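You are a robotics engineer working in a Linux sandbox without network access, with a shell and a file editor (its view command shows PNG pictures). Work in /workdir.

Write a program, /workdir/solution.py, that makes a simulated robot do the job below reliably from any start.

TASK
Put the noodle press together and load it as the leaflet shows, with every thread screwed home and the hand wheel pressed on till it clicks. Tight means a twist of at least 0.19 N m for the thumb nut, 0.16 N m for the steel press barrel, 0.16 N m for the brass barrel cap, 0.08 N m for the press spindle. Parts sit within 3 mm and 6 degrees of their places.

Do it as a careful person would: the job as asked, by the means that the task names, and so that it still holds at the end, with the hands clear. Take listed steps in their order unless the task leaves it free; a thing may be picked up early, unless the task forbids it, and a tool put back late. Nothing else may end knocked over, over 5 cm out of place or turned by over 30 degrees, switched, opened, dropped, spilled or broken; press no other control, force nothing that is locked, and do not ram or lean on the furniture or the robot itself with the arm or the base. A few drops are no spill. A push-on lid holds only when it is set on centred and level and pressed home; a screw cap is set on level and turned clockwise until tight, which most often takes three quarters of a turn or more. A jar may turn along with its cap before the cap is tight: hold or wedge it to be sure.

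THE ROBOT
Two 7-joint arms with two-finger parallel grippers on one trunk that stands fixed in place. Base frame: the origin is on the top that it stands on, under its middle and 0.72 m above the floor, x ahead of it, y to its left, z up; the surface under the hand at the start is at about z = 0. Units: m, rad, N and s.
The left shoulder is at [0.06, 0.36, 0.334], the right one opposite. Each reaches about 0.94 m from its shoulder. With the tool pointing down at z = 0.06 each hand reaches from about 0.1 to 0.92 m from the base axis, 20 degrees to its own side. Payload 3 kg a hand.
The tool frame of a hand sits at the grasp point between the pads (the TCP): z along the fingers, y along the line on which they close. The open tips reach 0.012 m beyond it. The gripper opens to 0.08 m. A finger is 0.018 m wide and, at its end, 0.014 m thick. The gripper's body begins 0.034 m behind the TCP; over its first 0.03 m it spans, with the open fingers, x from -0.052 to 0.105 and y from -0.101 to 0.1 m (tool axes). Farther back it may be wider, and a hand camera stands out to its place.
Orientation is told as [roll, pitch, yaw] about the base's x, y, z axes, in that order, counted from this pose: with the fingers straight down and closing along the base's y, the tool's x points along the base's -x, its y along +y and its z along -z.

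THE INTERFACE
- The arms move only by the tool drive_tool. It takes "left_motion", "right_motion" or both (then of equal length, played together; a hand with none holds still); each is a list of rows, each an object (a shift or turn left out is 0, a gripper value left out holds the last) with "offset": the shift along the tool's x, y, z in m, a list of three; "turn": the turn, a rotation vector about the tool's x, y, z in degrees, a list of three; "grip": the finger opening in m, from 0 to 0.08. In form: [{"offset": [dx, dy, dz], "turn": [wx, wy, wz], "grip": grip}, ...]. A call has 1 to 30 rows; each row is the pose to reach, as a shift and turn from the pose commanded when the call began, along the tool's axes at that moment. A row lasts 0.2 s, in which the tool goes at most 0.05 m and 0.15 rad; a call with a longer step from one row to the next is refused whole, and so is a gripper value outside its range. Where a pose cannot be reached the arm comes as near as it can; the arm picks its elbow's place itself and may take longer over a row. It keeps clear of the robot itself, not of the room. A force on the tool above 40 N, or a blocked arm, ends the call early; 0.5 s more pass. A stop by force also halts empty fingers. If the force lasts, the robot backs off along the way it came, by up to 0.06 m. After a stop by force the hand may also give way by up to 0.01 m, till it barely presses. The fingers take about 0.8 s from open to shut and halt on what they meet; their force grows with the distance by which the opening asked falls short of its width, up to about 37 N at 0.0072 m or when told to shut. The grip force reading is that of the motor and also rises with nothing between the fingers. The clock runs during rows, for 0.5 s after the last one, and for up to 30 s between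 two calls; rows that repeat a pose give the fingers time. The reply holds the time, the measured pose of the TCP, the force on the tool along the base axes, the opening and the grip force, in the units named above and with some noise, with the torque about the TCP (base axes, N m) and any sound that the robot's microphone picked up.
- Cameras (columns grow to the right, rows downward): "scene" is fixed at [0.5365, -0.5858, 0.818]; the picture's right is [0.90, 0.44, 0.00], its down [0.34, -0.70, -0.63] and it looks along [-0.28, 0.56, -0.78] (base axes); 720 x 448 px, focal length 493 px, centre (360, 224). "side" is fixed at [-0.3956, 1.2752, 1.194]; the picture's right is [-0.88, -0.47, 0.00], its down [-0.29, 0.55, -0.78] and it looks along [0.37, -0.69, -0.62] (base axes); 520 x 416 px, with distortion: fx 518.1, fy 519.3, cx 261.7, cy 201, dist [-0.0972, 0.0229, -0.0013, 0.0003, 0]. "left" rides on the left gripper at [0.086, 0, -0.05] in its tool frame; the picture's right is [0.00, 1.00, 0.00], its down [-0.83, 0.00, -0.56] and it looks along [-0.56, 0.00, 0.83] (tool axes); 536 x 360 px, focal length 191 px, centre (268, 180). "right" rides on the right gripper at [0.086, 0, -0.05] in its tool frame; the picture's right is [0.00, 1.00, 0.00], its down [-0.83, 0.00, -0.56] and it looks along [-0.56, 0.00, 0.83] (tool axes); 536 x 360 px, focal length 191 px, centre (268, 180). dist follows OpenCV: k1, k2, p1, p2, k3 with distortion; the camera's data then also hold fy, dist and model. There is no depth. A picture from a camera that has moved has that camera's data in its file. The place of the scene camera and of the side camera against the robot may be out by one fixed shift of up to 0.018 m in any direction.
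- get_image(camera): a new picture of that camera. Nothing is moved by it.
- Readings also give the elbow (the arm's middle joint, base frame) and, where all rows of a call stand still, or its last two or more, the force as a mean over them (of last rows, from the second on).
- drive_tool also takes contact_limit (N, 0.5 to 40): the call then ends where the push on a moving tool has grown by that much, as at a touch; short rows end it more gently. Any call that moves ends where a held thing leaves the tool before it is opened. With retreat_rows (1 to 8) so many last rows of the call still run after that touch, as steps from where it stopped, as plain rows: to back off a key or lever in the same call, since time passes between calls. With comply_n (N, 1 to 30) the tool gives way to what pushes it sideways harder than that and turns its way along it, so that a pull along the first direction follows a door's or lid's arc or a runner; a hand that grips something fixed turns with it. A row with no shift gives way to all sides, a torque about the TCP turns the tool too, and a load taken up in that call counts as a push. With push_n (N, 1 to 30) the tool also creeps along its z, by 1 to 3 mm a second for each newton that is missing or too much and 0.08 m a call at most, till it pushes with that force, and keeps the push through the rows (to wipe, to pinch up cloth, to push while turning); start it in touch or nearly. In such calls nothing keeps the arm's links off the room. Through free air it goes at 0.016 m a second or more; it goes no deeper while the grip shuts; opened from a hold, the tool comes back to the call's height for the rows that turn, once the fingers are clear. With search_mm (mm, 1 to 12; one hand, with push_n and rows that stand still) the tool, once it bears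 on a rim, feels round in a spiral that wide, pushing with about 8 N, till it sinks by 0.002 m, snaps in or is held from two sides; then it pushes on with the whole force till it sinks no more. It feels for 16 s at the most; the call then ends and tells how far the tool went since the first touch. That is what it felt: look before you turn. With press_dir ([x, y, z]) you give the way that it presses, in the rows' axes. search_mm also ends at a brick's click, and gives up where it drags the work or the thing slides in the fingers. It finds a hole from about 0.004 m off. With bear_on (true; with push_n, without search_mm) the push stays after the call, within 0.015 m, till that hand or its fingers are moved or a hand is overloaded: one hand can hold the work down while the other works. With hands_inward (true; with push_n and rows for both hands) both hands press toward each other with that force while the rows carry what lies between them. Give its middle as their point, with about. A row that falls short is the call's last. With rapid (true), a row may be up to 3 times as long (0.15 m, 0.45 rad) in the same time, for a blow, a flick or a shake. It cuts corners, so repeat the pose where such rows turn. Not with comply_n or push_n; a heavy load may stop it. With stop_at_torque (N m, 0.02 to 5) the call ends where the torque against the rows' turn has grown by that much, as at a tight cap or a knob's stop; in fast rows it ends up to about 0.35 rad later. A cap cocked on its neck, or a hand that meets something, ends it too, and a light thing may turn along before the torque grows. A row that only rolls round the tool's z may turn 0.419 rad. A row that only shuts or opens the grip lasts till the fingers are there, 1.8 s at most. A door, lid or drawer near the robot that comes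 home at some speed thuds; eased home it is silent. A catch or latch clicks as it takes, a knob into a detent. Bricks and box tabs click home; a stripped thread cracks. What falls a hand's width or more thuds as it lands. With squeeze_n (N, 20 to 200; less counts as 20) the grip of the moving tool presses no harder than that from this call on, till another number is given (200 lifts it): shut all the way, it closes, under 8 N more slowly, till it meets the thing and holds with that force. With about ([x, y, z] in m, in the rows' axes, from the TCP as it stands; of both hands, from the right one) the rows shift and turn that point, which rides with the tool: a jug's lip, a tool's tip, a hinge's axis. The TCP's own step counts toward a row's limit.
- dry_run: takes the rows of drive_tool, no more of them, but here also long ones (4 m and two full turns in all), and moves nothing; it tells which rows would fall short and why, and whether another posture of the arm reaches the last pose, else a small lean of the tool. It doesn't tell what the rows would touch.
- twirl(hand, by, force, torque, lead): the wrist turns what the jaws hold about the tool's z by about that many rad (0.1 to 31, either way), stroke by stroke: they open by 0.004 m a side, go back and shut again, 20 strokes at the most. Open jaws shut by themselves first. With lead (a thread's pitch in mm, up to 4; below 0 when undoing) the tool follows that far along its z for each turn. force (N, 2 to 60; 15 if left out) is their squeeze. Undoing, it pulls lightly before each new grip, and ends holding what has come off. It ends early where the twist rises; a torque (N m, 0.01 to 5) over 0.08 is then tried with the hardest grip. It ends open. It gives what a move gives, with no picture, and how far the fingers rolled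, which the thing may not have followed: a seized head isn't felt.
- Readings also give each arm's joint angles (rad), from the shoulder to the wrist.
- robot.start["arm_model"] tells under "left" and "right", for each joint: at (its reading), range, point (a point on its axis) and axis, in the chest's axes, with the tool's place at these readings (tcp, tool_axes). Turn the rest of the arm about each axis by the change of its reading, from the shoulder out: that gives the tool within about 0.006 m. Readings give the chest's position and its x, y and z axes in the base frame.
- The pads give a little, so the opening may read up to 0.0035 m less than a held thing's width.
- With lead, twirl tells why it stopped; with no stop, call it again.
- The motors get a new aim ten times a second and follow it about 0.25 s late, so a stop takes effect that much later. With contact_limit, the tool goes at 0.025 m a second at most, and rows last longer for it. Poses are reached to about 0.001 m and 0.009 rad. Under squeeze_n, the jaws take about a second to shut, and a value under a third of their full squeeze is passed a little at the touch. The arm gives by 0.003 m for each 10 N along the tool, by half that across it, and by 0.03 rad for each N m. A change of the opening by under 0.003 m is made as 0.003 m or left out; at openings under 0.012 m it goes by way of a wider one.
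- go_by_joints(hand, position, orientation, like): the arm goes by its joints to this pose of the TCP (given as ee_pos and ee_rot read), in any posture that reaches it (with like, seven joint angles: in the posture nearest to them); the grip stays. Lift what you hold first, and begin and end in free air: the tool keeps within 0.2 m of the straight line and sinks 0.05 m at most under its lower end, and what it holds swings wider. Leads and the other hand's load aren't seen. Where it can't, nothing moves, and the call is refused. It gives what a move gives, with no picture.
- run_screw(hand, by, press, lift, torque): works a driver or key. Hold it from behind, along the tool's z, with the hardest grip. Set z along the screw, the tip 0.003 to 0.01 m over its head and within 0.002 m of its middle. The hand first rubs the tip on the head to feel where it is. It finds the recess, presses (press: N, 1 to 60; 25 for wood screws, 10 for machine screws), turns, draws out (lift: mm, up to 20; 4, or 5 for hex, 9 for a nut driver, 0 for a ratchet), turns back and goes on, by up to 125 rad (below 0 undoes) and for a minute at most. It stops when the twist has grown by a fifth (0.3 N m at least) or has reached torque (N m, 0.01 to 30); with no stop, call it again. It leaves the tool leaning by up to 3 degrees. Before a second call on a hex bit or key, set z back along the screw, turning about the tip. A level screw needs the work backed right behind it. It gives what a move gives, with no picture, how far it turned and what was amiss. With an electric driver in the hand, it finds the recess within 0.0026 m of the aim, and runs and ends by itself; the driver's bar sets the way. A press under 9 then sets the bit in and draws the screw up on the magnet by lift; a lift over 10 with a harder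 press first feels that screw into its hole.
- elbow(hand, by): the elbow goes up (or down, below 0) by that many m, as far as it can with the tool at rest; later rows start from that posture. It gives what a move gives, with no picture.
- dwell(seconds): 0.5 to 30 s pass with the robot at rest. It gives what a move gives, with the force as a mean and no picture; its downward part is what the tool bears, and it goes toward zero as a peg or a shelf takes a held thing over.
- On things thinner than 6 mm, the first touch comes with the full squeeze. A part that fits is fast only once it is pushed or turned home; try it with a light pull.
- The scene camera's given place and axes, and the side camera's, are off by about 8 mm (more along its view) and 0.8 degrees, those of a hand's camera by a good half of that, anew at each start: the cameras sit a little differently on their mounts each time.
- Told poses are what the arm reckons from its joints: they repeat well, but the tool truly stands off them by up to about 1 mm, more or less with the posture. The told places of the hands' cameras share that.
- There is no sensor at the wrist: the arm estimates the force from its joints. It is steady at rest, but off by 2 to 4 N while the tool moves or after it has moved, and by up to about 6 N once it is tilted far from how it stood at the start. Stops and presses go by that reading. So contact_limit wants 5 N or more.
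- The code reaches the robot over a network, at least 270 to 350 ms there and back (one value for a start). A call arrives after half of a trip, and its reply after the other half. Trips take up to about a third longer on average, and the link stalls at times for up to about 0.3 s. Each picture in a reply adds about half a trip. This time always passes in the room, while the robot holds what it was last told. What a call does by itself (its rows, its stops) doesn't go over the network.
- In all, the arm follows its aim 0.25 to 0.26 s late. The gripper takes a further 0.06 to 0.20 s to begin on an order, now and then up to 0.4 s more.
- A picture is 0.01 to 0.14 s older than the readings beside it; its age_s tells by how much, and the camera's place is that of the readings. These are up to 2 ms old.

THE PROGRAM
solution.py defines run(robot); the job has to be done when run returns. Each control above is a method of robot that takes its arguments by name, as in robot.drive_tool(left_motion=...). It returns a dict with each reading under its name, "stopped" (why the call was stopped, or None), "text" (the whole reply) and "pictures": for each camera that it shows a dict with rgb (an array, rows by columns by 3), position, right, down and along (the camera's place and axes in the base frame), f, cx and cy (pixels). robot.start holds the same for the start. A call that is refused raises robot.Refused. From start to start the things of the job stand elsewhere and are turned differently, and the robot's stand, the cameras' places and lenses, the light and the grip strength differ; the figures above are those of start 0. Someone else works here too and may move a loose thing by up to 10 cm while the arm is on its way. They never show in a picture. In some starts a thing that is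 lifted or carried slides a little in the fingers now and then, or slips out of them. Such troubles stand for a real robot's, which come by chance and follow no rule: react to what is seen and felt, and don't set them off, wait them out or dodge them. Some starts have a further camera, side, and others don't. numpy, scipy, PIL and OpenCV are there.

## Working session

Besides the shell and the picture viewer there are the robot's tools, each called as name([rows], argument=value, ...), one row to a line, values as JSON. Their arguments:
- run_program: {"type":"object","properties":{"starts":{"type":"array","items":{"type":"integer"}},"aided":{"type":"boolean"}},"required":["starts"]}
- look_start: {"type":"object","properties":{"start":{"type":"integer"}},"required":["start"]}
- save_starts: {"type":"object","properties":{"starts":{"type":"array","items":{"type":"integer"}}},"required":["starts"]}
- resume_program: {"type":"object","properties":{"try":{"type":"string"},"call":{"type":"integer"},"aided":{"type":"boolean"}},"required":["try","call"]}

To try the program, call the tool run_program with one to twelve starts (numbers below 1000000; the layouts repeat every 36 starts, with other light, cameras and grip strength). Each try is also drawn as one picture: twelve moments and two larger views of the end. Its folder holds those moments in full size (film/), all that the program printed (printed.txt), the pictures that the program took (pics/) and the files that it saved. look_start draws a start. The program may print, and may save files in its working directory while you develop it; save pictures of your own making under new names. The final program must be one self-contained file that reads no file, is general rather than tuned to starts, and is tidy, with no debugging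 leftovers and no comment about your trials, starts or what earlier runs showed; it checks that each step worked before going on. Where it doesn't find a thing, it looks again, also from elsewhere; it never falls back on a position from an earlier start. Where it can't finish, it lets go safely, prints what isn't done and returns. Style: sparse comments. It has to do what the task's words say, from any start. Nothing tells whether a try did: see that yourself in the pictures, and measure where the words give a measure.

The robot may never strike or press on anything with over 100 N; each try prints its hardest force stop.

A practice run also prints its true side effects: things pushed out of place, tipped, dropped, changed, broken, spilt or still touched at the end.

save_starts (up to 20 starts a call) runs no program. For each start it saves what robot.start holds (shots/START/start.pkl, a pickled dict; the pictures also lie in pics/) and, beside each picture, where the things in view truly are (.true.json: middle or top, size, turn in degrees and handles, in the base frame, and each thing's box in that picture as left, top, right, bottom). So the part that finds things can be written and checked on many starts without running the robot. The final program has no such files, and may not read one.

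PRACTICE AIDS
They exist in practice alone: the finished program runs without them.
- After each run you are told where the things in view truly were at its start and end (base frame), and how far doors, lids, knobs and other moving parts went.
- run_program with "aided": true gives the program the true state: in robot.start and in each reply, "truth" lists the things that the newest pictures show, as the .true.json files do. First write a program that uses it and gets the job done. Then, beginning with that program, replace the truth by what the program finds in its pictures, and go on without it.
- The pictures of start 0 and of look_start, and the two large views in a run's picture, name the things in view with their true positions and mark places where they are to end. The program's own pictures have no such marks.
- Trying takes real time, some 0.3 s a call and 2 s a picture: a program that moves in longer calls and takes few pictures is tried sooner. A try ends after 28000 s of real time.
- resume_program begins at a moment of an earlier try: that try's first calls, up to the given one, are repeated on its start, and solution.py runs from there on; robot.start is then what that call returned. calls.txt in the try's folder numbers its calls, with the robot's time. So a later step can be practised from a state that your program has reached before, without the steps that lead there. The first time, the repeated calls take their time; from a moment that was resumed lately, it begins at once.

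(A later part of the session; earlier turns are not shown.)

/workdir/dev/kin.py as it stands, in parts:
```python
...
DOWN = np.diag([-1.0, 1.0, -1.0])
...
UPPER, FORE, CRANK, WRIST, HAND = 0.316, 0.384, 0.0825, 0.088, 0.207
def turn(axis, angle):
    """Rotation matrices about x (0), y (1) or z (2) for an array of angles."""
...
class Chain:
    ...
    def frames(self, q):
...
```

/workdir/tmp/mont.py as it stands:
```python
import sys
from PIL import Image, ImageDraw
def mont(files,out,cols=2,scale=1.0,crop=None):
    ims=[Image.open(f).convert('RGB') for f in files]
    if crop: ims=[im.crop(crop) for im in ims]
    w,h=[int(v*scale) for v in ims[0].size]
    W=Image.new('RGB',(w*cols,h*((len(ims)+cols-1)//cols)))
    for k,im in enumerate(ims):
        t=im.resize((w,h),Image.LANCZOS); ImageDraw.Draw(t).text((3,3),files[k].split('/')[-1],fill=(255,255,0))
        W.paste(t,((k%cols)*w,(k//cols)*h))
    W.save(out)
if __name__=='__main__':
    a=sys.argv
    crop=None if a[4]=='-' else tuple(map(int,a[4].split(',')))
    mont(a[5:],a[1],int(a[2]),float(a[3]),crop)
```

```bash
cd /workdir; cat >> dev/kin.py <<'E'

    def solve(self, p, R, q7=None):
        """All postures within the joint ranges that give this pose, for a sweep of the last joint."""
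        p, R = self.flip @ (p - self.shoulder), self.flip @ R @ self.flip
        q7 = np.arange(self.low[6], self.high[6], 0.03) if q7 is None else np.atleast_1d(q7)
        head = R @ turn(2, -q7)
        wrist = p - head @ [-WRIST, 0, HAND]
        a, b = np.hypot(UPPER, CRANK), np.hypot(FORE, CRANK)
        bend = ((wrist ** 2).sum(1) - a * a - b * b) / (2 * a * b)
        q4 = np.arctan2(CRANK, UPPER) + np.arctan2(CRANK, FORE) + np.arccos(np.clip(bend, -1, 1))
        v = turn(1, -q4) @ [CRANK, 0, UPPER] + [-CRANK, 0, FORE]
        seen = np.einsum('nji,nj->ni', head, wrist)
        sine = -seen[:, 1] / v[:, 0]
        ok = (abs(bend) < 1) & (abs(sine) < 1)
        head, q4, q7, v, seen, sine = (x[ok] for x in (head, q4, q7, v, seen, sine))
        out = []
        for q5 in (np.arcsin(sine), wrap(np.pi - np.arcsin(sine))):
            q6 = wrap(np.arctan2(v[:, 0] * np.cos(q5), v[:, 2]) - np.arctan2(seen[:, 0], seen[:, 2]) - 1.3) + 1.3
            u = head @ turn(1, -q6) @ turn(2, -q5) @ turn(1, -q4)
            for s in (1, -1):
                q1 = np.arctan2(s * u[:, 1, 2], s * u[:, 0, 2])
                q3 = np.arctan2(s * u[:, 2, 1], -s * u[:, 2, 0])
                out.append(np.stack([q1, s * np.arccos(np.clip(u[:, 2, 2], -1, 1)), q3, q4, q5, q6, q7], 1))
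        out = np.concatenate(out)
        return out[((out > self.low) & (out < self.high)).all(1)]


def wrap(angle):
    return (angle + np.pi) % (2 * np.pi) - np.pi


def down(yaw):
    return turn(2, yaw) @ DOWN
E
cat > tmp/t2.py <<'E'
import sys,pickle; sys.path.insert(0,'dev')
from kin import *
np.set_printoptions(precision=2,suppress=True,linewidth=150)
d=pickle.load(open(f'shots/5/start.pkl','rb'))
c=Chain('right',d)
for z in (0.03,0.13,0.22):
  for r in (0.2,0.245,0.3):
    p=np.array([0.06+r,-0.36,z]); Q=c.solve(p,down(0))
    f=c.frames(Q); assert len(Q)==0 or np.abs(f[-1]+c.shoulder-p).max()<1e-6
    m=np.minimum(Q-c.low,c.high-Q).min(1)
    print(z,r,len(Q))
    for i in np.argsort(-m)[:40:13]: print('    ',Q[i],'margin %.2f'%m[i],'elbow',f[1][i]+c.shoulder,'wrist',f[3][i]+c.shoulder)
E
python3 tmp/t2.py
python3 - <<'E'
import json,pickle,numpy as np,cv2
from PIL import Image
out=[]
for s in range(36):
    d=pickle.load(open(f'/workdir/shots/{s}/start.pkl','rb')); p=d['pictures']['scene']
    S=300
    y,x=np.meshgrid(0.55-np.arange(400)/S,0.62-np.arange(210)/S)
    P=np.stack([x,y,0*x],-1)-p['position']
    u=p['cx']+p['f']*(P@p['right'])/(P@p['along']); v=p['cy']+p['f']*(P@p['down'])/(P@p['along'])
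    im=cv2.remap(p['rgb'],u.astype('f'),v.astype('f'),cv2.INTER_LINEAR)
    cv2.putText(im,str(s),(2,14),0,0.5,(255,255,0)); 
    for yy in (0,-.2,-.4,.2): cv2.drawMarker(im,(int((0.55-yy)*S),int(0.32*S)),(255,0,255),0,5)
    out.append(im)
Image.fromarray(np.vstack([np.hstack(out[i*4:i*4+4]) for i in range(9)])).save('/workdir/tmp/a.png')
E
```

```text
0.03 0.2 107
     [ 0.08  0.28  0.13  2.8   2.62 -0.07 -2.42] margin 0.24 elbow [ 0.22 -0.34  0.61] wrist [ 0.33 -0.3   0.24]
     [ 0.18  0.26  0.12  2.85  2.38 -0.04 -2.09] margin 0.19 elbow [ 0.22 -0.32  0.62] wrist [ 0.3  -0.28  0.24]
     [ 0.35  0.24  0.01  2.9   2.21 -0.   -1.85] margin 0.14 elbow [ 0.21 -0.31  0.62] wrist [ 0.28 -0.28  0.24]
     [ 0.54  0.23 -0.13  2.93  2.1   0.04 -1.7 ] margin 0.11 elbow [ 0.2  -0.29  0.62] wrist [ 0.27 -0.27  0.24]
0.03 0.245 230
     [-0.1   0.34  0.3   2.68  2.5  -0.16 -2.33] margin 0.35 elbow [ 0.24 -0.35  0.61] wrist [ 0.37 -0.3   0.24]
     [-0.14  0.33  0.39  2.74  2.23 -0.16 -2.  ] margin 0.30 elbow [ 0.24 -0.35  0.61] wrist [ 0.34 -0.28  0.24]
     [-0.15  0.31  0.44  2.79  2.03 -0.15 -1.76] margin 0.24 elbow [ 0.23 -0.35  0.61] wrist [ 0.32 -0.27  0.24]
     [ 0.13  0.3  -0.44  2.83 -1.89 -0.13  1.6 ] margin 0.21 elbow [ 0.23 -0.37  0.61] wrist [ 0.31 -0.45  0.24]
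0.03 0.3 208
     [-0.22  0.44  0.36  2.49  2.57 -0.28 -2.48] margin 0.30 elbow [ 0.27 -0.38  0.59] wrist [ 0.43 -0.31  0.24]
     [-0.38  0.46  0.58  2.55  2.24 -0.31 -2.12] margin 0.26 elbow [ 0.26 -0.39  0.59] wrist [ 0.41 -0.28  0.24]
     [-1.31  0.48  0.94  2.81 -1.5   0.38  1.06] margin 0.22 elbow [ 0.17 -0.53  0.59] wrist [ 0.32 -0.44  0.24]
     [ 1.41 -1.03 -1.93  2.82 -1.72  0.94  1.03] margin 0.22 elbow [ 0.09 -0.65  0.47] wrist [ 0.31 -0.44  0.24]
0.13 0.2 58
     [-1.93  0.2   2.09  2.83  2.73 -0.44 -2.6 ] margin 0.13 elbow [ 0.12 -0.41  0.65] wrist [ 0.34 -0.31  0.34]
     [ 1.19 -0.19 -1.04  2.83  2.75 -0.44 -2.63] margin 0.11 elbow [ 0.12 -0.4   0.65] wrist [ 0.34 -0.32  0.34]
     [ 1.4  -0.33 -1.16  2.87  2.47 -0.5  -2.27] margin 0.08 elbow [ 0.12 -0.44  0.64] wrist [ 0.32 -0.29  0.34]
     [-2.04  0.16  2.17  2.82  2.82 -0.43 -2.72] margin 0.04 elbow [ 0.12 -0.4   0.65] wrist [ 0.34 -0.32  0.34]
0.13 0.245 50
     [-1.37  0.18  1.5   2.69  2.75 -0.47 -2.66] margin 0.10 elbow [ 0.15 -0.4   0.64] wrist [ 0.38 -0.32  0.34]
     [ 1.74 -0.24 -1.57  2.7   2.62 -0.5  -2.51] margin 0.08 elbow [ 0.15 -0.42  0.64] wrist [ 0.38 -0.31  0.34]
     [ 1.73 -0.29 -1.53  2.72  2.52 -0.52 -2.39] margin 0.06 elbow [ 0.15 -0.43  0.64] wrist [ 0.37 -0.3   0.34]
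     [-1.78 -0.17  1.65  2.69 -2.75 -0.47 -3.62] margin 0.03 elbow [ 0.15 -0.32  0.64] wrist [ 0.38 -0.4   0.34]
0.13 0.3 138
     [ 2.01  1.23 -1.64  2.91  1.42  1.25 -0.89] margin 0.13 elbow [ 0.01 -0.06  0.45] wrist [ 0.3  -0.29  0.34]
     [-1.07 -0.83  1.39  2.93  1.22  0.88 -0.8 ] margin 0.11 elbow [ 0.02 -0.13  0.56] wrist [ 0.3  -0.3   0.34]
     [-2.16  0.63  1.86  2.95 -1.06  0.7   0.7 ] margin 0.08 elbow [ 0.03 -0.54  0.6 ] wrist [ 0.29 -0.42  0.34]
     [-2.25  0.51  1.99  2.97 -0.92  0.6   0.61] margin 0.06 elbow [ 0.04 -0.51  0.63] wrist [ 0.29 -0.41  0.34]
0.22 0.2 0
0.22 0.245 20
     [ 2.13  1.69 -1.99  3.01  1.17  1.74 -0.89] margin 0.03 elbow [-0.04 -0.05  0.33] wrist [ 0.25 -0.29  0.43]
     [-0.9  -1.48  1.08  3.03  1.07  1.53 -0.8 ] margin 0.01 elbow [-0.08 -0.07  0.4 ] wrist [ 0.24 -0.3   0.43]
0.22 0.3 114
     [ 1.99  1.49 -1.94  2.86  1.2   1.59 -0.89] margin 0.18 elbow [ 0.   -0.04  0.39] wrist [ 0.3  -0.29  0.43]
     [-1.04 -1.25  1.14  2.88  1.08  1.37 -0.8 ] margin 0.16 elbow [-0.02 -0.07  0.47] wrist [ 0.3  -0.3   0.43]
     [ 2.21  1.07 -2.09  2.9   0.96  1.2  -0.71] margin 0.14 elbow [-0.04 -0.11  0.52] wrist [ 0.29 -0.3   0.43]
     [-2.29  0.97  2.16  2.91 -0.87  1.11  0.64] margin 0.13 elbow [-0.04 -0.58  0.55] wrist [ 0.29 -0.41  0.43]
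```

View /workdir/tmp/a.png

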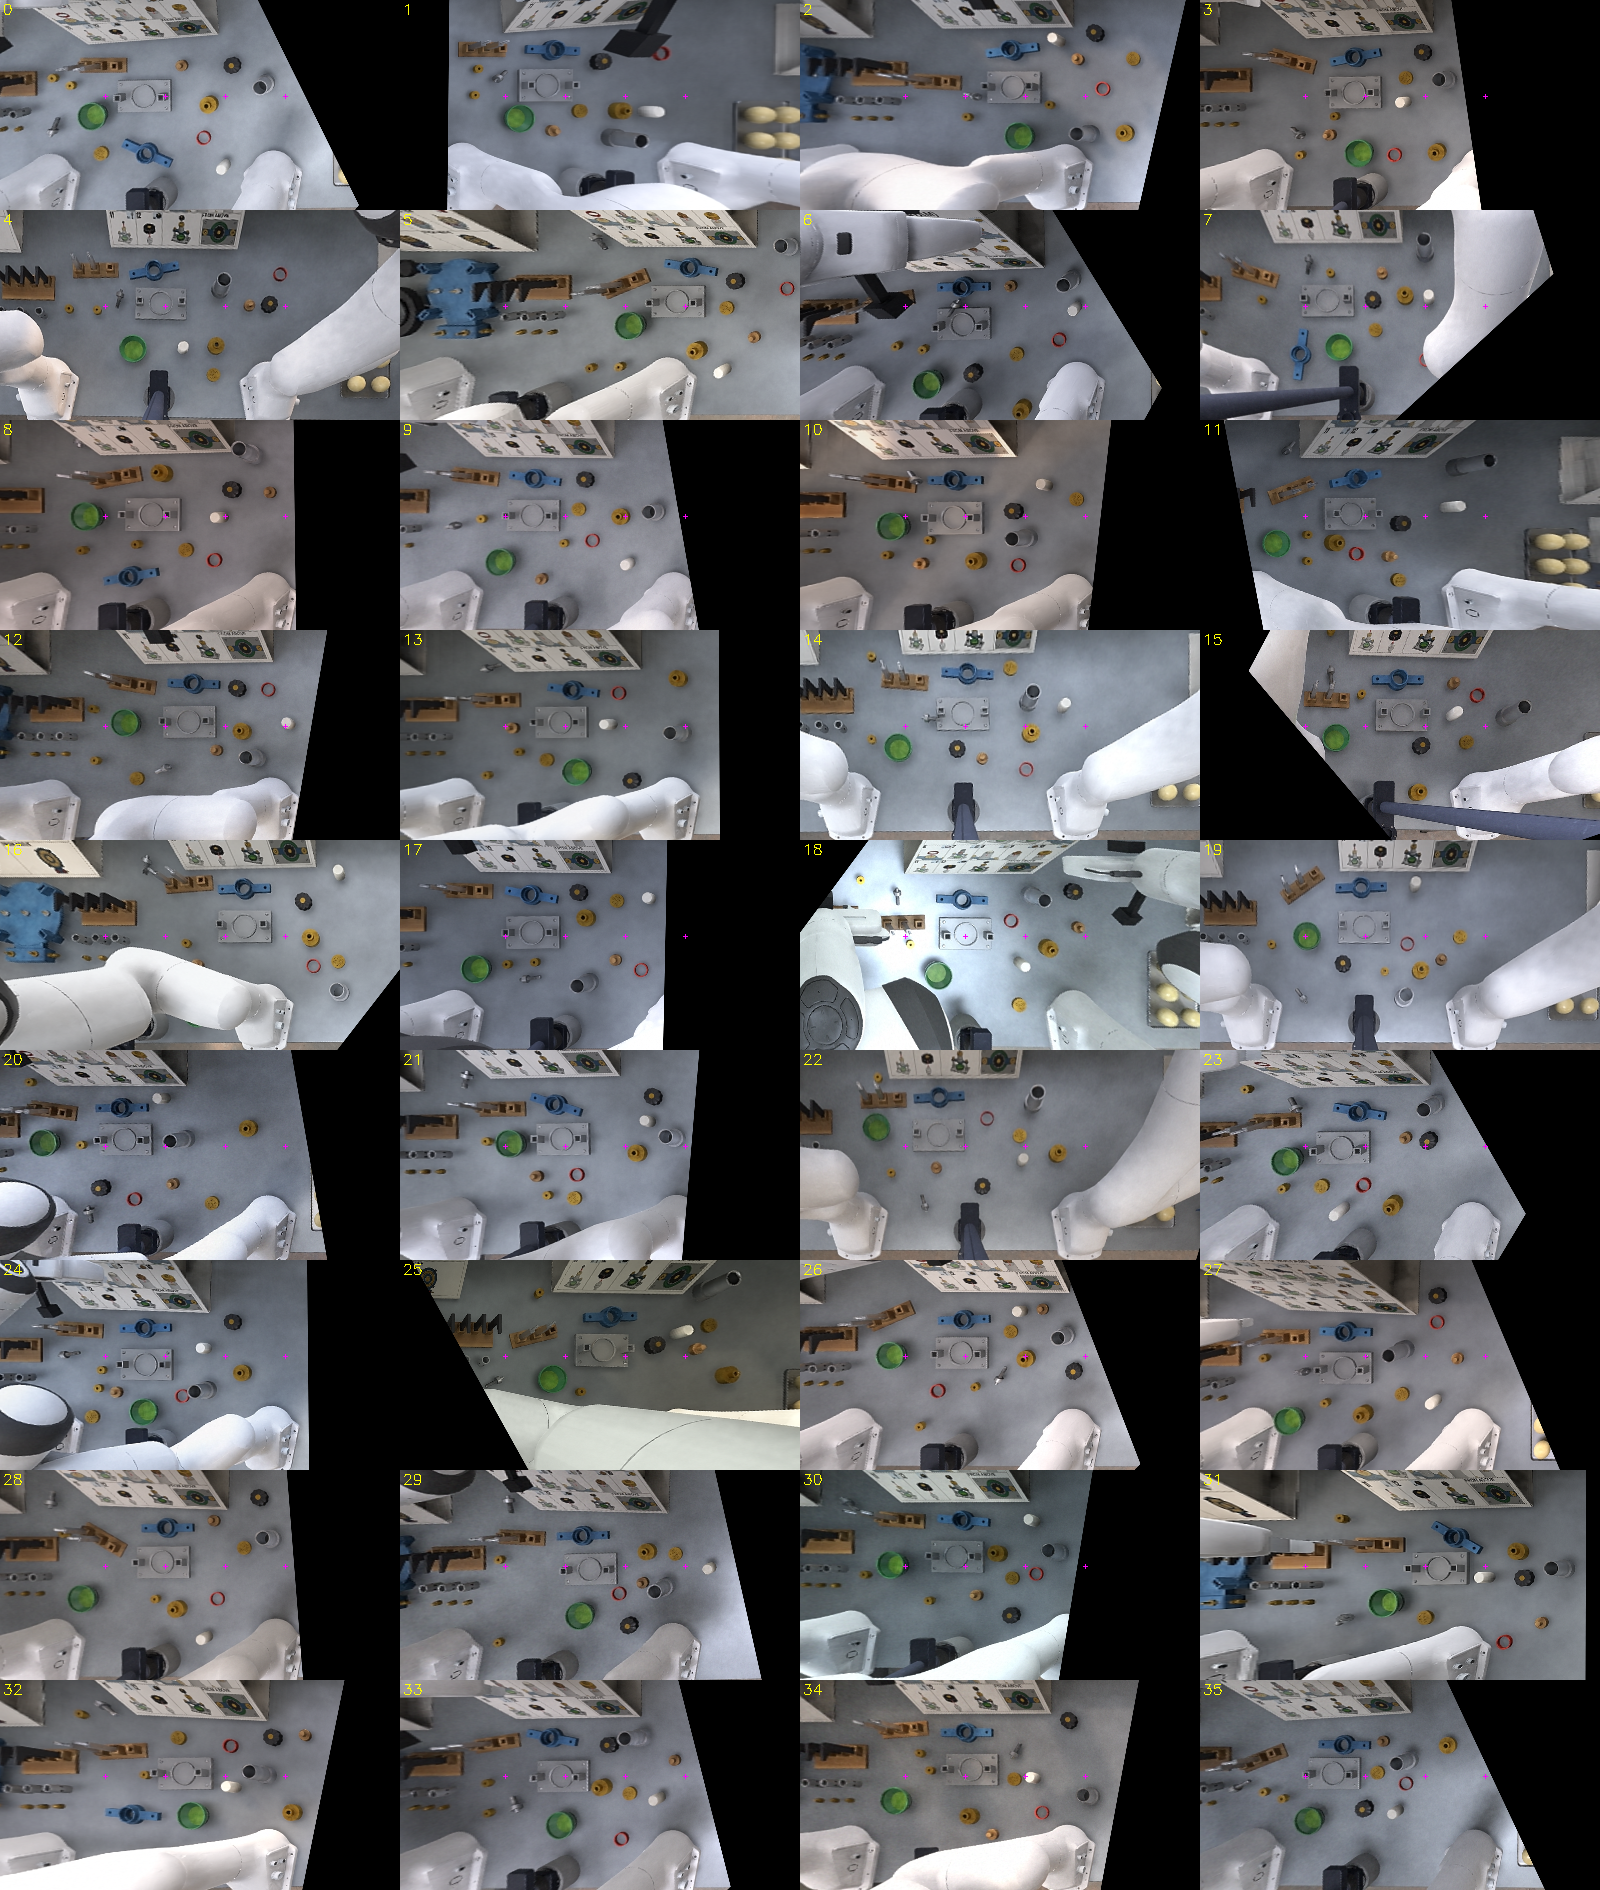

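```bash
cd /workdir
cat > dev/x1.py <<'E'

import pickle, time
np.set_printoptions(precision=3,suppress=True,linewidth=170)
def rpy(R): return list(Rotation.from_matrix(R@DOWN).as_euler('xyz'))
def extra(r):
    return [l for l in r['text'].split('\n') if not l.startswith(('left_','right_','t:','chest'))]
def run(robot):
    C={h:Chain(h,robot.start) for h in ('left','right')}
    st={'last':robot.start}
    def go(h,p,R,pick):
        c=C[h]; Q=c.solve(np.array(p),R)
        if len(Q)==0: print('no ik',p); return
        q0=np.array(st['last'][h+'_joint angles'])
        q=Q[np.argmin(pick(Q,q0,np.minimum(Q-c.low,c.high-Q).min(1)))]
        t=time.time()
        try:
            r=robot.go_by_joints(hand=h,position=list(p),orientation=rpy(R),like=list(q))
        except robot.Refused as e:
            print('REFUSED',p,q,e); return
        print('go',h,p,q,'->',np.array(r[h+'_joint angles']),r[h+'_ee_pos'],r[h+'_ee_rot'],r['stopped'],extra(r),'dt %.1f real %.1f'%(r['t']-st['last']['t'],time.time()-t)); st['last']=r
    def dry(h,p,R):
        L=st['last']; p0=np.array(L[h+'_ee_pos']); Rc=Rotation.from_euler('xyz',L[h+'_ee_rot']).as_matrix()@DOWN
        row=dict(offset=list(Rc.T@(np.array(p)-p0)),turn=list(Rotation.from_matrix(Rc.T@R).as_rotvec(degrees=True)))
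        t=time.time(); r=robot.dry_run(**{h+'_motion':[row]}); print('dry',p,r['text'],'real %.1f'%(time.time()-t), [k for k in r])
    def drive(h,off,w=(0,0,0),n=4):
        r=robot.drive_tool(**{h+'_motion':[dict(offset=list(np.array(off)*(i+1)/n),turn=list(np.array(w)*(i+1)/n)) for i in range(n)]})
        print('drive',off,w,'->',np.array(r[h+'_joint angles']),r[h+'_ee_pos'],r[h+'_ee_rot'],r['stopped'],extra(r)); st['last']=r
    near=lambda Q,q0,m: np.abs(Q-q0).sum(1)-20*np.minimum(m,0.25)
    go('left',[0.42,0.4,0.33],down(0),near)
    go('right',[0.42,-0.375,0.3],down(0),near)
    for r_ in (0.32,0.28,0.25,0.22,0.19):
        dry('right',[0.06+r_,-0.36,0.13],down(0))
    dry('right',[0.28,-0.36,0.03],down(0)); dry('right',[0.1,-0.0,0.05],down(0)); dry('right',[0.14,-0.0,0.05],down(1.57)); dry('right',[0.0,-0.18,0.05],down(1.57))
    go('right',[0.34,-0.375,0.24],down(0),near)
    drive('right',[0,0,0.05]); drive('right',[0,0,0.05]); drive('right',[0,0,0.05]); drive('right',[0,0,0],[0,0,60],6);drive('right',[0,0,0],[0,0,-120],9);drive('right',[0,0,0],[0,0,60],6); drive('right',[0,0,-0.15])
    go('right',[0.34,-0.375,0.14],down(0),lambda Q,q0,m: np.abs(Q-q0).sum(1)*0.01-m)
    drive('right',[0,0,0.05]); drive('right',[0,0,-0.1]); 
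    go('right',[0.34,-0.375,0.14],down(0),lambda Q,q0,m: np.abs(Q[:,4]-2.3)-m)
    drive('right',[0,0,0.05]); drive('right',[0,0,-0.05]); 
    go('right',[0.30,-0.375,0.10],down(0),lambda Q,q0,m: np.abs(Q[:,4]-2.3)-m)
    drive('right',[0,0,0.03]); drive('right',[0,0,-0.03]); 
    go('right',[0.27,-0.375,0.10],down(0),lambda Q,q0,m: np.abs(Q[:,4]-2.3)-m)
    go('right',[0.42,-0.5,0.3],down(0),lambda Q,q0,m: np.abs(Q[:,4])+abs(Q[:,2])-m)
E
cat dev/kin.py dev/x1.py > solution.py
```

```text
(no output)
```

run_program(starts=[5])

```text
start 5: the program ran to its end; ended at 47 s after 30 calls; force stops 0; side effects: none; picture: runs/005_start5/film.png
truly, at the start (base frame, m): press leg middle [0.353, -0.182, 0.048], turned -67.0 degrees; press leg middle [0.372, -0.228, 0.048], turned -67.0 degrees; green catch dish middle [0.24, -0.257, 0.011], turned 34.0 degrees; blue press bridge middle [0.425, -0.44, 0.01], turned 80.0 degrees; pierced brass die middle [0.294, -0.555, 0.004], turned -123.0 degrees; red seal ring middle [0.358, -0.749, 0.004], turned -137.0 degrees; rice dough plug middle [0.096, -0.551, 0.017], turned -6.0 degrees; wooden piston middle [0.2, -0.645, 0.011], turned -175.0 degrees; thumb nut middle [0.105, -0.217, 0.008], turned 6.0 degrees; thumb nut middle [0.101, -0.124, 0.008], turned -80.0 degrees; steel press barrel middle [0.494, -0.763, 0.032], turned 127.0 degrees; brass barrel cap middle [0.158, -0.462, 0.013], turned 130.0 degrees; press spindle middle [0.509, -0.152, 0.011], turned -149.0 degrees; black hand wheel middle [0.383, -0.585, 0.009], turned -34.0 degrees; pan support middle [0.357, -0.031, 0.048], turned 0.0 degrees; pan support middle [0.357, 0.013, 0.048], turned 0.0 degrees
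truly, at the end (base frame, m): press leg middle [0.353, -0.182, 0.048], turned -67.0 degrees; press leg middle [0.372, -0.228, 0.048], turned -67.0 degrees; green catch dish middle [0.24, -0.257, 0.011], turned 34.0 degrees; blue press bridge middle [0.425, -0.44, 0.01], turned 80.0 degrees; pierced brass die middle [0.294, -0.555, 0.004], turned -123.0 degrees; red seal ring middle [0.358, -0.749, 0.004], turned -137.0 degrees; rice dough plug middle [0.096, -0.551, 0.017], turned -6.0 degrees; wooden piston middle [0.2, -0.645, 0.011], turned -175.0 degrees; thumb nut middle [0.105, -0.217, 0.008], turned 6.0 degrees; thumb nut middle [0.101, -0.124, 0.008], turned -80.0 degrees; steel press barrel middle [0.494, -0.763, 0.032], turned 127.0 degrees; brass barrel cap middle [0.158, -0.462, 0.013], turned 130.0 degrees; press spindle middle [0.509, -0.152, 0.011], turned -149.0 degrees; black hand wheel middle [0.383, -0.585, 0.009], turned -34.0 degrees; leaflet middle [0.605, -0.442, 0.121], turned -90.0 degrees; leaflet middle [0.589, 0.27, 0.121], turned -90.0 degrees
.291  0.513] [0.3399, -0.3751, 0.0896] [-0.003, 0.0, -0.005] None ["right joints allow a turn about the tool's z of: [1.571, 0.0]"]
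drive [0, 0, -0.15] (0, 0, 0) -> [ 0.628 -0.99  -0.78   2.957 -0.712  1.124  0.485] [0.3401, -0.3754, 0.2405] [0.0, -0.001, 0.002] None ["right joints allow a turn about the tool's z of: [2.793, -4.538]"]
REFUSED [0.34, -0.375, 0.14] [ 0.997 -1.335 -1.461  2.97  -1.422  1.357  0.822] it found no way there; nothing moved
drive [0, 0, 0.05] (0, 0, 0) -> [ 0.639 -0.841 -0.901  3.011 -0.819  0.929  0.51 ] [0.3401, -0.3749, 0.1902] [0.0, 0.001, 0.002] None ["right joints allow a turn about the tool's z of: [1.571, -2.443]"]
drive [0, 0, -0.1] (0, 0, 0) -> [ 0.648 -1.065 -0.679  2.875 -0.611  1.279  0.471] [0.3401, -0.3747, 0.2907] [0.0, 0.0, 0.004] None ["right joints allow a turn about the tool's z of: [2.793, -4.538]"]
go right [0.34, -0.375, 0.14] [-1.292  0.301  1.409  2.593  2.572 -0.574 -2.538] -> [-1.288  0.286  1.405  2.595  2.587 -0.564 -2.548] [0.34, -0.3745, 0.14] [-0.003, -0.005, -0.002] None [] dt 5.9 real 4.8
drive [0, 0, 0.05] (0, 0, 0) -> [-0.937  0.365  1.082  2.63   2.347 -0.457 -2.283] [0.3397, -0.3746, 0.0897] [0.0, -0.002, -0.004] None ["right joints allow a turn about the tool's z of: [4.887, -1.571]"]
drive [0, 0, -0.05] (0, 0, 0) -> [-1.288  0.288  1.403  2.594  2.59  -0.567 -2.553] [0.3398, -0.3746, 0.1402] [-0.002, -0.004, -0.004] None ["right joints allow a turn about the tool's z of: [4.887, -1.047]"]
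go right [0.3, -0.375, 0.1] [-1.242  0.331  1.409  2.77   2.313 -0.45  -2.208] -> [-1.216  0.305  1.379  2.763  2.356 -0.431 -2.25 ] [0.3, -0.3744, 0.0997] [0.0, -0.004, -0.002] None [] dt 1.5 real 1.3
drive [0, 0, 0.03] (0, 0, 0) -> [-0.909  0.316  1.103  2.796  2.164 -0.342 -2.018] [0.2996, -0.3744, 0.07] [-0.002, -0.002, -0.002] None ["right joints allow a turn about the tool's z of: [4.887, -1.92]"]
drive [0, 0, -0.03] (0, 0, 0) -> [-1.218  0.307  1.382  2.765  2.349 -0.435 -2.241] [0.3, -0.3748, 0.0996] [-0.002, -0.004, -0.002] None ["right joints allow a turn about the tool's z of: [4.887, -1.571]"]
go right [0.27, -0.375, 0.1] [-1.43   0.307  1.619  2.873  2.295 -0.415 -2.148] -> [-1.429  0.286  1.618  2.868  2.328 -0.401 -2.18 ] [0.27, -0.3746, 0.1001] [-0.002, -0.004, -0.002] None [] dt 1.4 real 1.2
go right [0.42, -0.5, 0.3] [-0.387 -0.459  0.016  2.624  0.009  0.976 -0.378] -> [-0.396 -0.457  0.023  2.623  0.016  0.979 -0.382] [0.4199, -0.5005, 0.3] [0.003, 0.002, -0.002] None [] dt 4.1 real 3.8
```

```bash
cd /workdir; d=$(ls -d runs/* | tail -1); head -22 $d/printed.txt | cut -c1-520
```

```text
go left [0.42, 0.4, 0.33] [-0.043 -0.58  -0.063  2.636 -0.039  1.085 -0.078] -> [-0.042 -0.579 -0.066  2.635 -0.037  1.086 -0.079] [0.4198, 0.4002, 0.33] [-0.004, 0.002, 0.0] None [] dt 2.6 real 2.3
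go right [0.42, -0.375, 0.3] [-0.054 -0.55   0.012  2.695  0.008  0.996 -0.048] -> [-0.054 -0.55   0.012  2.695  0.009  0.997 -0.047] [0.4199, -0.375, 0.2998] [0.0, 0.0, -0.002] None [] dt 3.4 real 2.9
dry [0.38, -0.36, 0.13] every row is in reach real 0.5 ['stopped', 'text', 'every row is in reach', 'pictures']
dry [0.34, -0.36, 0.13] every row is in reach real 0.3 ['stopped', 'text', 'every row is in reach', 'pictures']
dry [0.31, -0.36, 0.13] right hand would fall short: row 1 (row 1: the arm would meet the robot's body; short by 0.029 m and 0.0 rad; another posture of the arm reaches the last pose) real 0.4 ['stopped', 'text', 'right hand would fall short', 'pictures']
dry [0.28, -0.36, 0.13] right hand would fall short: row 1 (row 1: the arm would meet the robot's body; short by 0.069 m and 0.0 rad; another posture of the arm reaches the last pose) real 0.4 ['stopped', 'text', 'right hand would fall short', 'pictures']
dry [0.25, -0.36, 0.13] right hand would fall short: row 1 (row 1: the arm would meet the robot's body; short by 0.099 m and 0.0 rad; another posture of the arm reaches the last pose) real 0.4 ['stopped', 'text', 'right hand would fall short', 'pictures']
dry [0.28, -0.36, 0.03] right hand would fall short: row 1 (row 1: the arm would meet the robot's body; short by 0.084 m and 0.0 rad; another posture of the arm reaches the last pose) real 0.4 ['stopped', 'text', 'right hand would fall short', 'pictures']
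dry [0.1, -0.0, 0.05] right hand would fall short: row 1 (row 1: the arm would meet the robot's body; short by 0.096 m and 0.0 rad; no clear posture reaches the last pose from here; it does with the tool turned by [0.0, 0.262, 0.0] rad about the base axes) real 0.5 ['stopped', 'text', 'right hand would fall short', 'pictures']
dry [0.14, -0.0, 0.05] every row is in reach real 0.5 ['stopped', 'text', 'every row is in reach', 'pictures']
dry [0.0, -0.18, 0.05] right hand would fall short: row 1 (row 1: joint 4 at its end (1 is at the shoulder); short by 0.369 m and 1.1 rad; no clear posture reaches the last pose from here; it does with the tool turned by [-0.262, 0.0, 0.0] rad about the base axes) real 0.4 ['stopped', 'text', 'right hand would fall short', 'pictures']
go right [0.34, -0.375, 0.24] [-0.046 -0.771 -0.009  3.004 -0.008  0.909 -0.048] -> [-0.058 -0.773  0.003  3.007  0.005  0.908 -0.056] [0.3396, -0.3751, 0.2398] [0.002, -0.002, -0.002] None [] dt 4.5 real 1.3
drive [0, 0, 0.05] (0, 0, 0) -> [ 0.496 -0.744 -0.731  3.032 -0.658  0.829  0.394] [0.3398, -0.375, 0.1894] [0.002, 0.002, 0.0] None ["right joints allow a turn about the tool's z of: [1.571, -3.316]"]
drive [0, 0, 0.05] (0, 0, 0) -> [ 0.703 -0.614 -1.049  3.03  -0.922  0.677  0.548] [0.34, -0.3753, 0.1401] [0.002, 0.002, -0.002] None ["right joints allow a turn about the tool's z of: [1.396, -0.524]"]
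drive [0, 0, 0.05] (0, 0, 0) -> [ 0.864 -0.237 -1.189  3.032 -0.841  0.298  0.508] [0.34, -0.3749, 0.09] [0.0, 0.002, -0.004] None ["right joints allow a turn about the tool's z of: [1.571, 0.0]"]
drive [0, 0, 0] [0, 0, 60] -> [ 0.862 -0.232 -1.183  3.03  -0.838  0.297  1.557] [0.3401, -0.375, 0.0897] [-0.004, -0.002, -1.052] None ["right joints allow a turn about the tool's z of: [0.524, 0.0]"]
drive [0, 0, 0] [0, 0, -120] -> [ 0.86  -0.234 -1.182  3.032 -0.836  0.297 -0.55 ] [0.3401, -0.3751, 0.0898] [0.002, 0.002, 1.053] None ["right joints allow a turn about the tool's z of: [2.618, 0.0]"]
drive [0, 0, 0] [0, 0, 60] -> [ 0.857 -0.23  -1.18   3.032 -0.841  0.291  0.513] [0.3399, -0.3751, 0.0896] [-0.003, 0.0, -0.005] None ["right joints allow a turn about the tool's z of: [1.571, 0.0]"]
drive [0, 0, -0.15] (0, 0, 0) -> [ 0.628 -0.99  -0.78   2.957 -0.712  1.124  0.485] [0.3401, -0.3754, 0.2405] [0.0, -0.001, 0.002] None ["right joints allow a turn about the tool's z of: [2.793, -4.538]"]
REFUSED [0.34, -0.375, 0.14] [ 0.997 -1.335 -1.461  2.97  -1.422  1.357  0.822] it found no way there; nothing moved
drive [0, 0, 0.05] (0, 0, 0) -> [ 0.639 -0.841 -0.901  3.011 -0.819  0.929  0.51 ] [0.3401, -0.3749, 0.1902] [0.0, 0.001, 0.002] None ["right joints allow a turn about the tool's z of: [1.571, -2.443]"]
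drive [0, 0, -0.1] (0, 0, 0) -> [ 0.648 -1.065 -0.679  2.875 -0.611  1.279  0.471] [0.3401, -0.3747, 0.2907] [0.0, 0.0, 0.004] None ["right joints allow a turn about the tool's z of: [2.793, -4.538]"]
```

```bash
cd /workdir; cat > tmp/t3.py <<'E'
import sys,pickle; sys.path.insert(0,'dev')
from kin import *
np.set_printoptions(precision=4,suppress=True,linewidth=150)
S=pickle.load(open('runs/004_start0/shots.pkl','rb'))
d=pickle.load(open(f'shots/0/start.pkl','rb'))
a=np.arctan2(.563,.8265)
M=np.array([[0,1,0],[-np.cos(a),0,-np.sin(a)],[-np.sin(a),0,np.cos(a)]]).T
print(S[0]['read'].keys(), S[0]['pic'].keys())
def chk(pic,L,h,tag):
    Rc=np.stack([pic['right'],pic['down'],pic['along']],1); R=Rc@M.T
    Rr=Rotation.from_euler('xyz',L[h+'_ee_rot']).as_matrix()@DOWN
    c=Chain(h,d); Rq=c.flip@c.frames(L[h+'_joint angles'])[6][0]@c.flip
    print(tag,h,R.T@(pic['position']-L[h+'_ee_pos']),Rotation.from_matrix(Rr.T@R).as_rotvec(),Rotation.from_matrix(Rq.T@R).as_rotvec(),pic['age_s'])
for i,s in enumerate(S): chk(s['pic'],s['last'],'right' if i<9 else 'left',s['tag'])
for s in range(1,6):
    e=pickle.load(open(f'shots/{s}/start.pkl','rb'))
    for h in('left','right'): chk(e['pictures'][h],e,h,s)
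from PIL import Image
ims=[pickle.load(open(f'shots/{s}/start.pkl','rb'))['pictures'][h]['rgb'][215:360,60:476] for s in (0,1,2,18) for h in ('left','right')]
Image.fromarray(np.vstack([np.hstack(ims[i*2:i*2+2]) for i in range(4)])).resize((1456,1015),Image.LANCZOS).save('tmp/a.png')
E
python3 tmp/t3.py
```

```text
dict_keys(['stopped', 'text', 'taken']) dict_keys(['position', 'right', 'down', 'along', 'f', 'cx', 'cy', 'age_s', 'rgb'])
over right [ 0.0855 -0.0004 -0.0501] [ 0.0022  0.0026 -0.0017] [ 0.0036  0.0047 -0.0006] 0.047
base right [ 0.0858 -0.0005 -0.0503] [ 0.0004 -0.0001 -0.0011] [-0.0004 -0.0005 -0.0021] 0.042
base2 right [ 0.0872 -0.0004 -0.0501] [ 0.0005  0.0006 -0.0019] [ 0.001   0.0007 -0.0016] 0.051
cap right [ 0.0863 -0.0005 -0.0497] [-0.0014 -0.0003 -0.0019] [ 0.0001  0.0012 -0.0021] 0.043
piston right [ 0.0866 -0.0003 -0.0498] [ 0.0014  0.0003 -0.0021] [ 0.0006  0.     -0.0006] 0.038
wheel right [ 0.0861 -0.0005 -0.0502] [ 0.0005 -0.0013 -0.0009] [ 0.0008 -0.0002 -0.0005] 0.037
barrel right [ 0.0855 -0.0005 -0.0501] [-0.0002  0.0009 -0.0012] [ 0.0012 -0.0016 -0.0015] 0.026
ring right [ 0.0861 -0.0006 -0.0501] [ 0.0004  0.0007 -0.0019] [ 0.0015 -0.0001 -0.0007] 0.022
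bridge right [ 0.0861 -0.0006 -0.0501] [ 0.0004  0.0007 -0.0019] [ 0.0015 -0.0002 -0.0007] 0.025
legs left [ 0.0859  0.001  -0.0503] [ 0.0004 -0.0004 -0.0003] [ 0.0006 -0.001  -0.0004] 0.034
spindle left [ 0.0863  0.0011 -0.0503] [-0.0005  0.0014 -0.0008] [ 0.001   0.0007 -0.0022] 0.022
dish left [ 0.0861  0.001  -0.0502] [ 0.0011 -0.0002 -0.0001] [ 0.0008  0.0008 -0.0021] 0.032
die left [ 0.0861  0.001  -0.0502] [ 0.0011 -0.0002 -0.    ] [ 0.0008  0.0007 -0.0021] 0.039
1 left [ 0.085   0.0007 -0.0505] [-0.0008 -0.0016 -0.0003] [-0.0018 -0.0008 -0.0001] 0.132
1 right [ 0.0864 -0.0007 -0.0506] [-0.0001 -0.0018 -0.0016] [-0.0003  0.     -0.0027] 0.119
2 left [ 0.0886  0.0008 -0.0492] [-0.0001  0.0018 -0.0019] [-0.0004  0.0031 -0.0047] 0.033
2 right [ 0.0859  0.0003 -0.0501] [ 0.0002  0.0015 -0.0018] [ 0.0003  0.0015 -0.0044] 0.037
3 left [ 0.0854 -0.0004 -0.0503] [-0.0009  0.0016 -0.0015] [-0.0004  0.     -0.0038] 0.032
3 right [ 0.0869 -0.0002 -0.0501] [-0.0005  0.0018 -0.0003] [-0.0007  0.0014 -0.0033] 0.052
4 left [ 0.0875  0.0005 -0.0501] [ 0.0003  0.0016 -0.0011] [-0.0006  0.0019  0.0001] 0.048
4 right [ 0.0854  0.0005 -0.05  ] [-0.0008  0.0037 -0.0007] [-0.0004  0.0018  0.0006] 0.042
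5 left [ 0.085  -0.0003 -0.0503] [-0.0017 -0.0001  0.0006] [-0.0007  0.0006  0.0008] 0.018
5 right [ 0.0864 -0.0003 -0.0502] [-0.0012  0.0008  0.0006] [0.0004 0.0009 0.0007] 0.021
```

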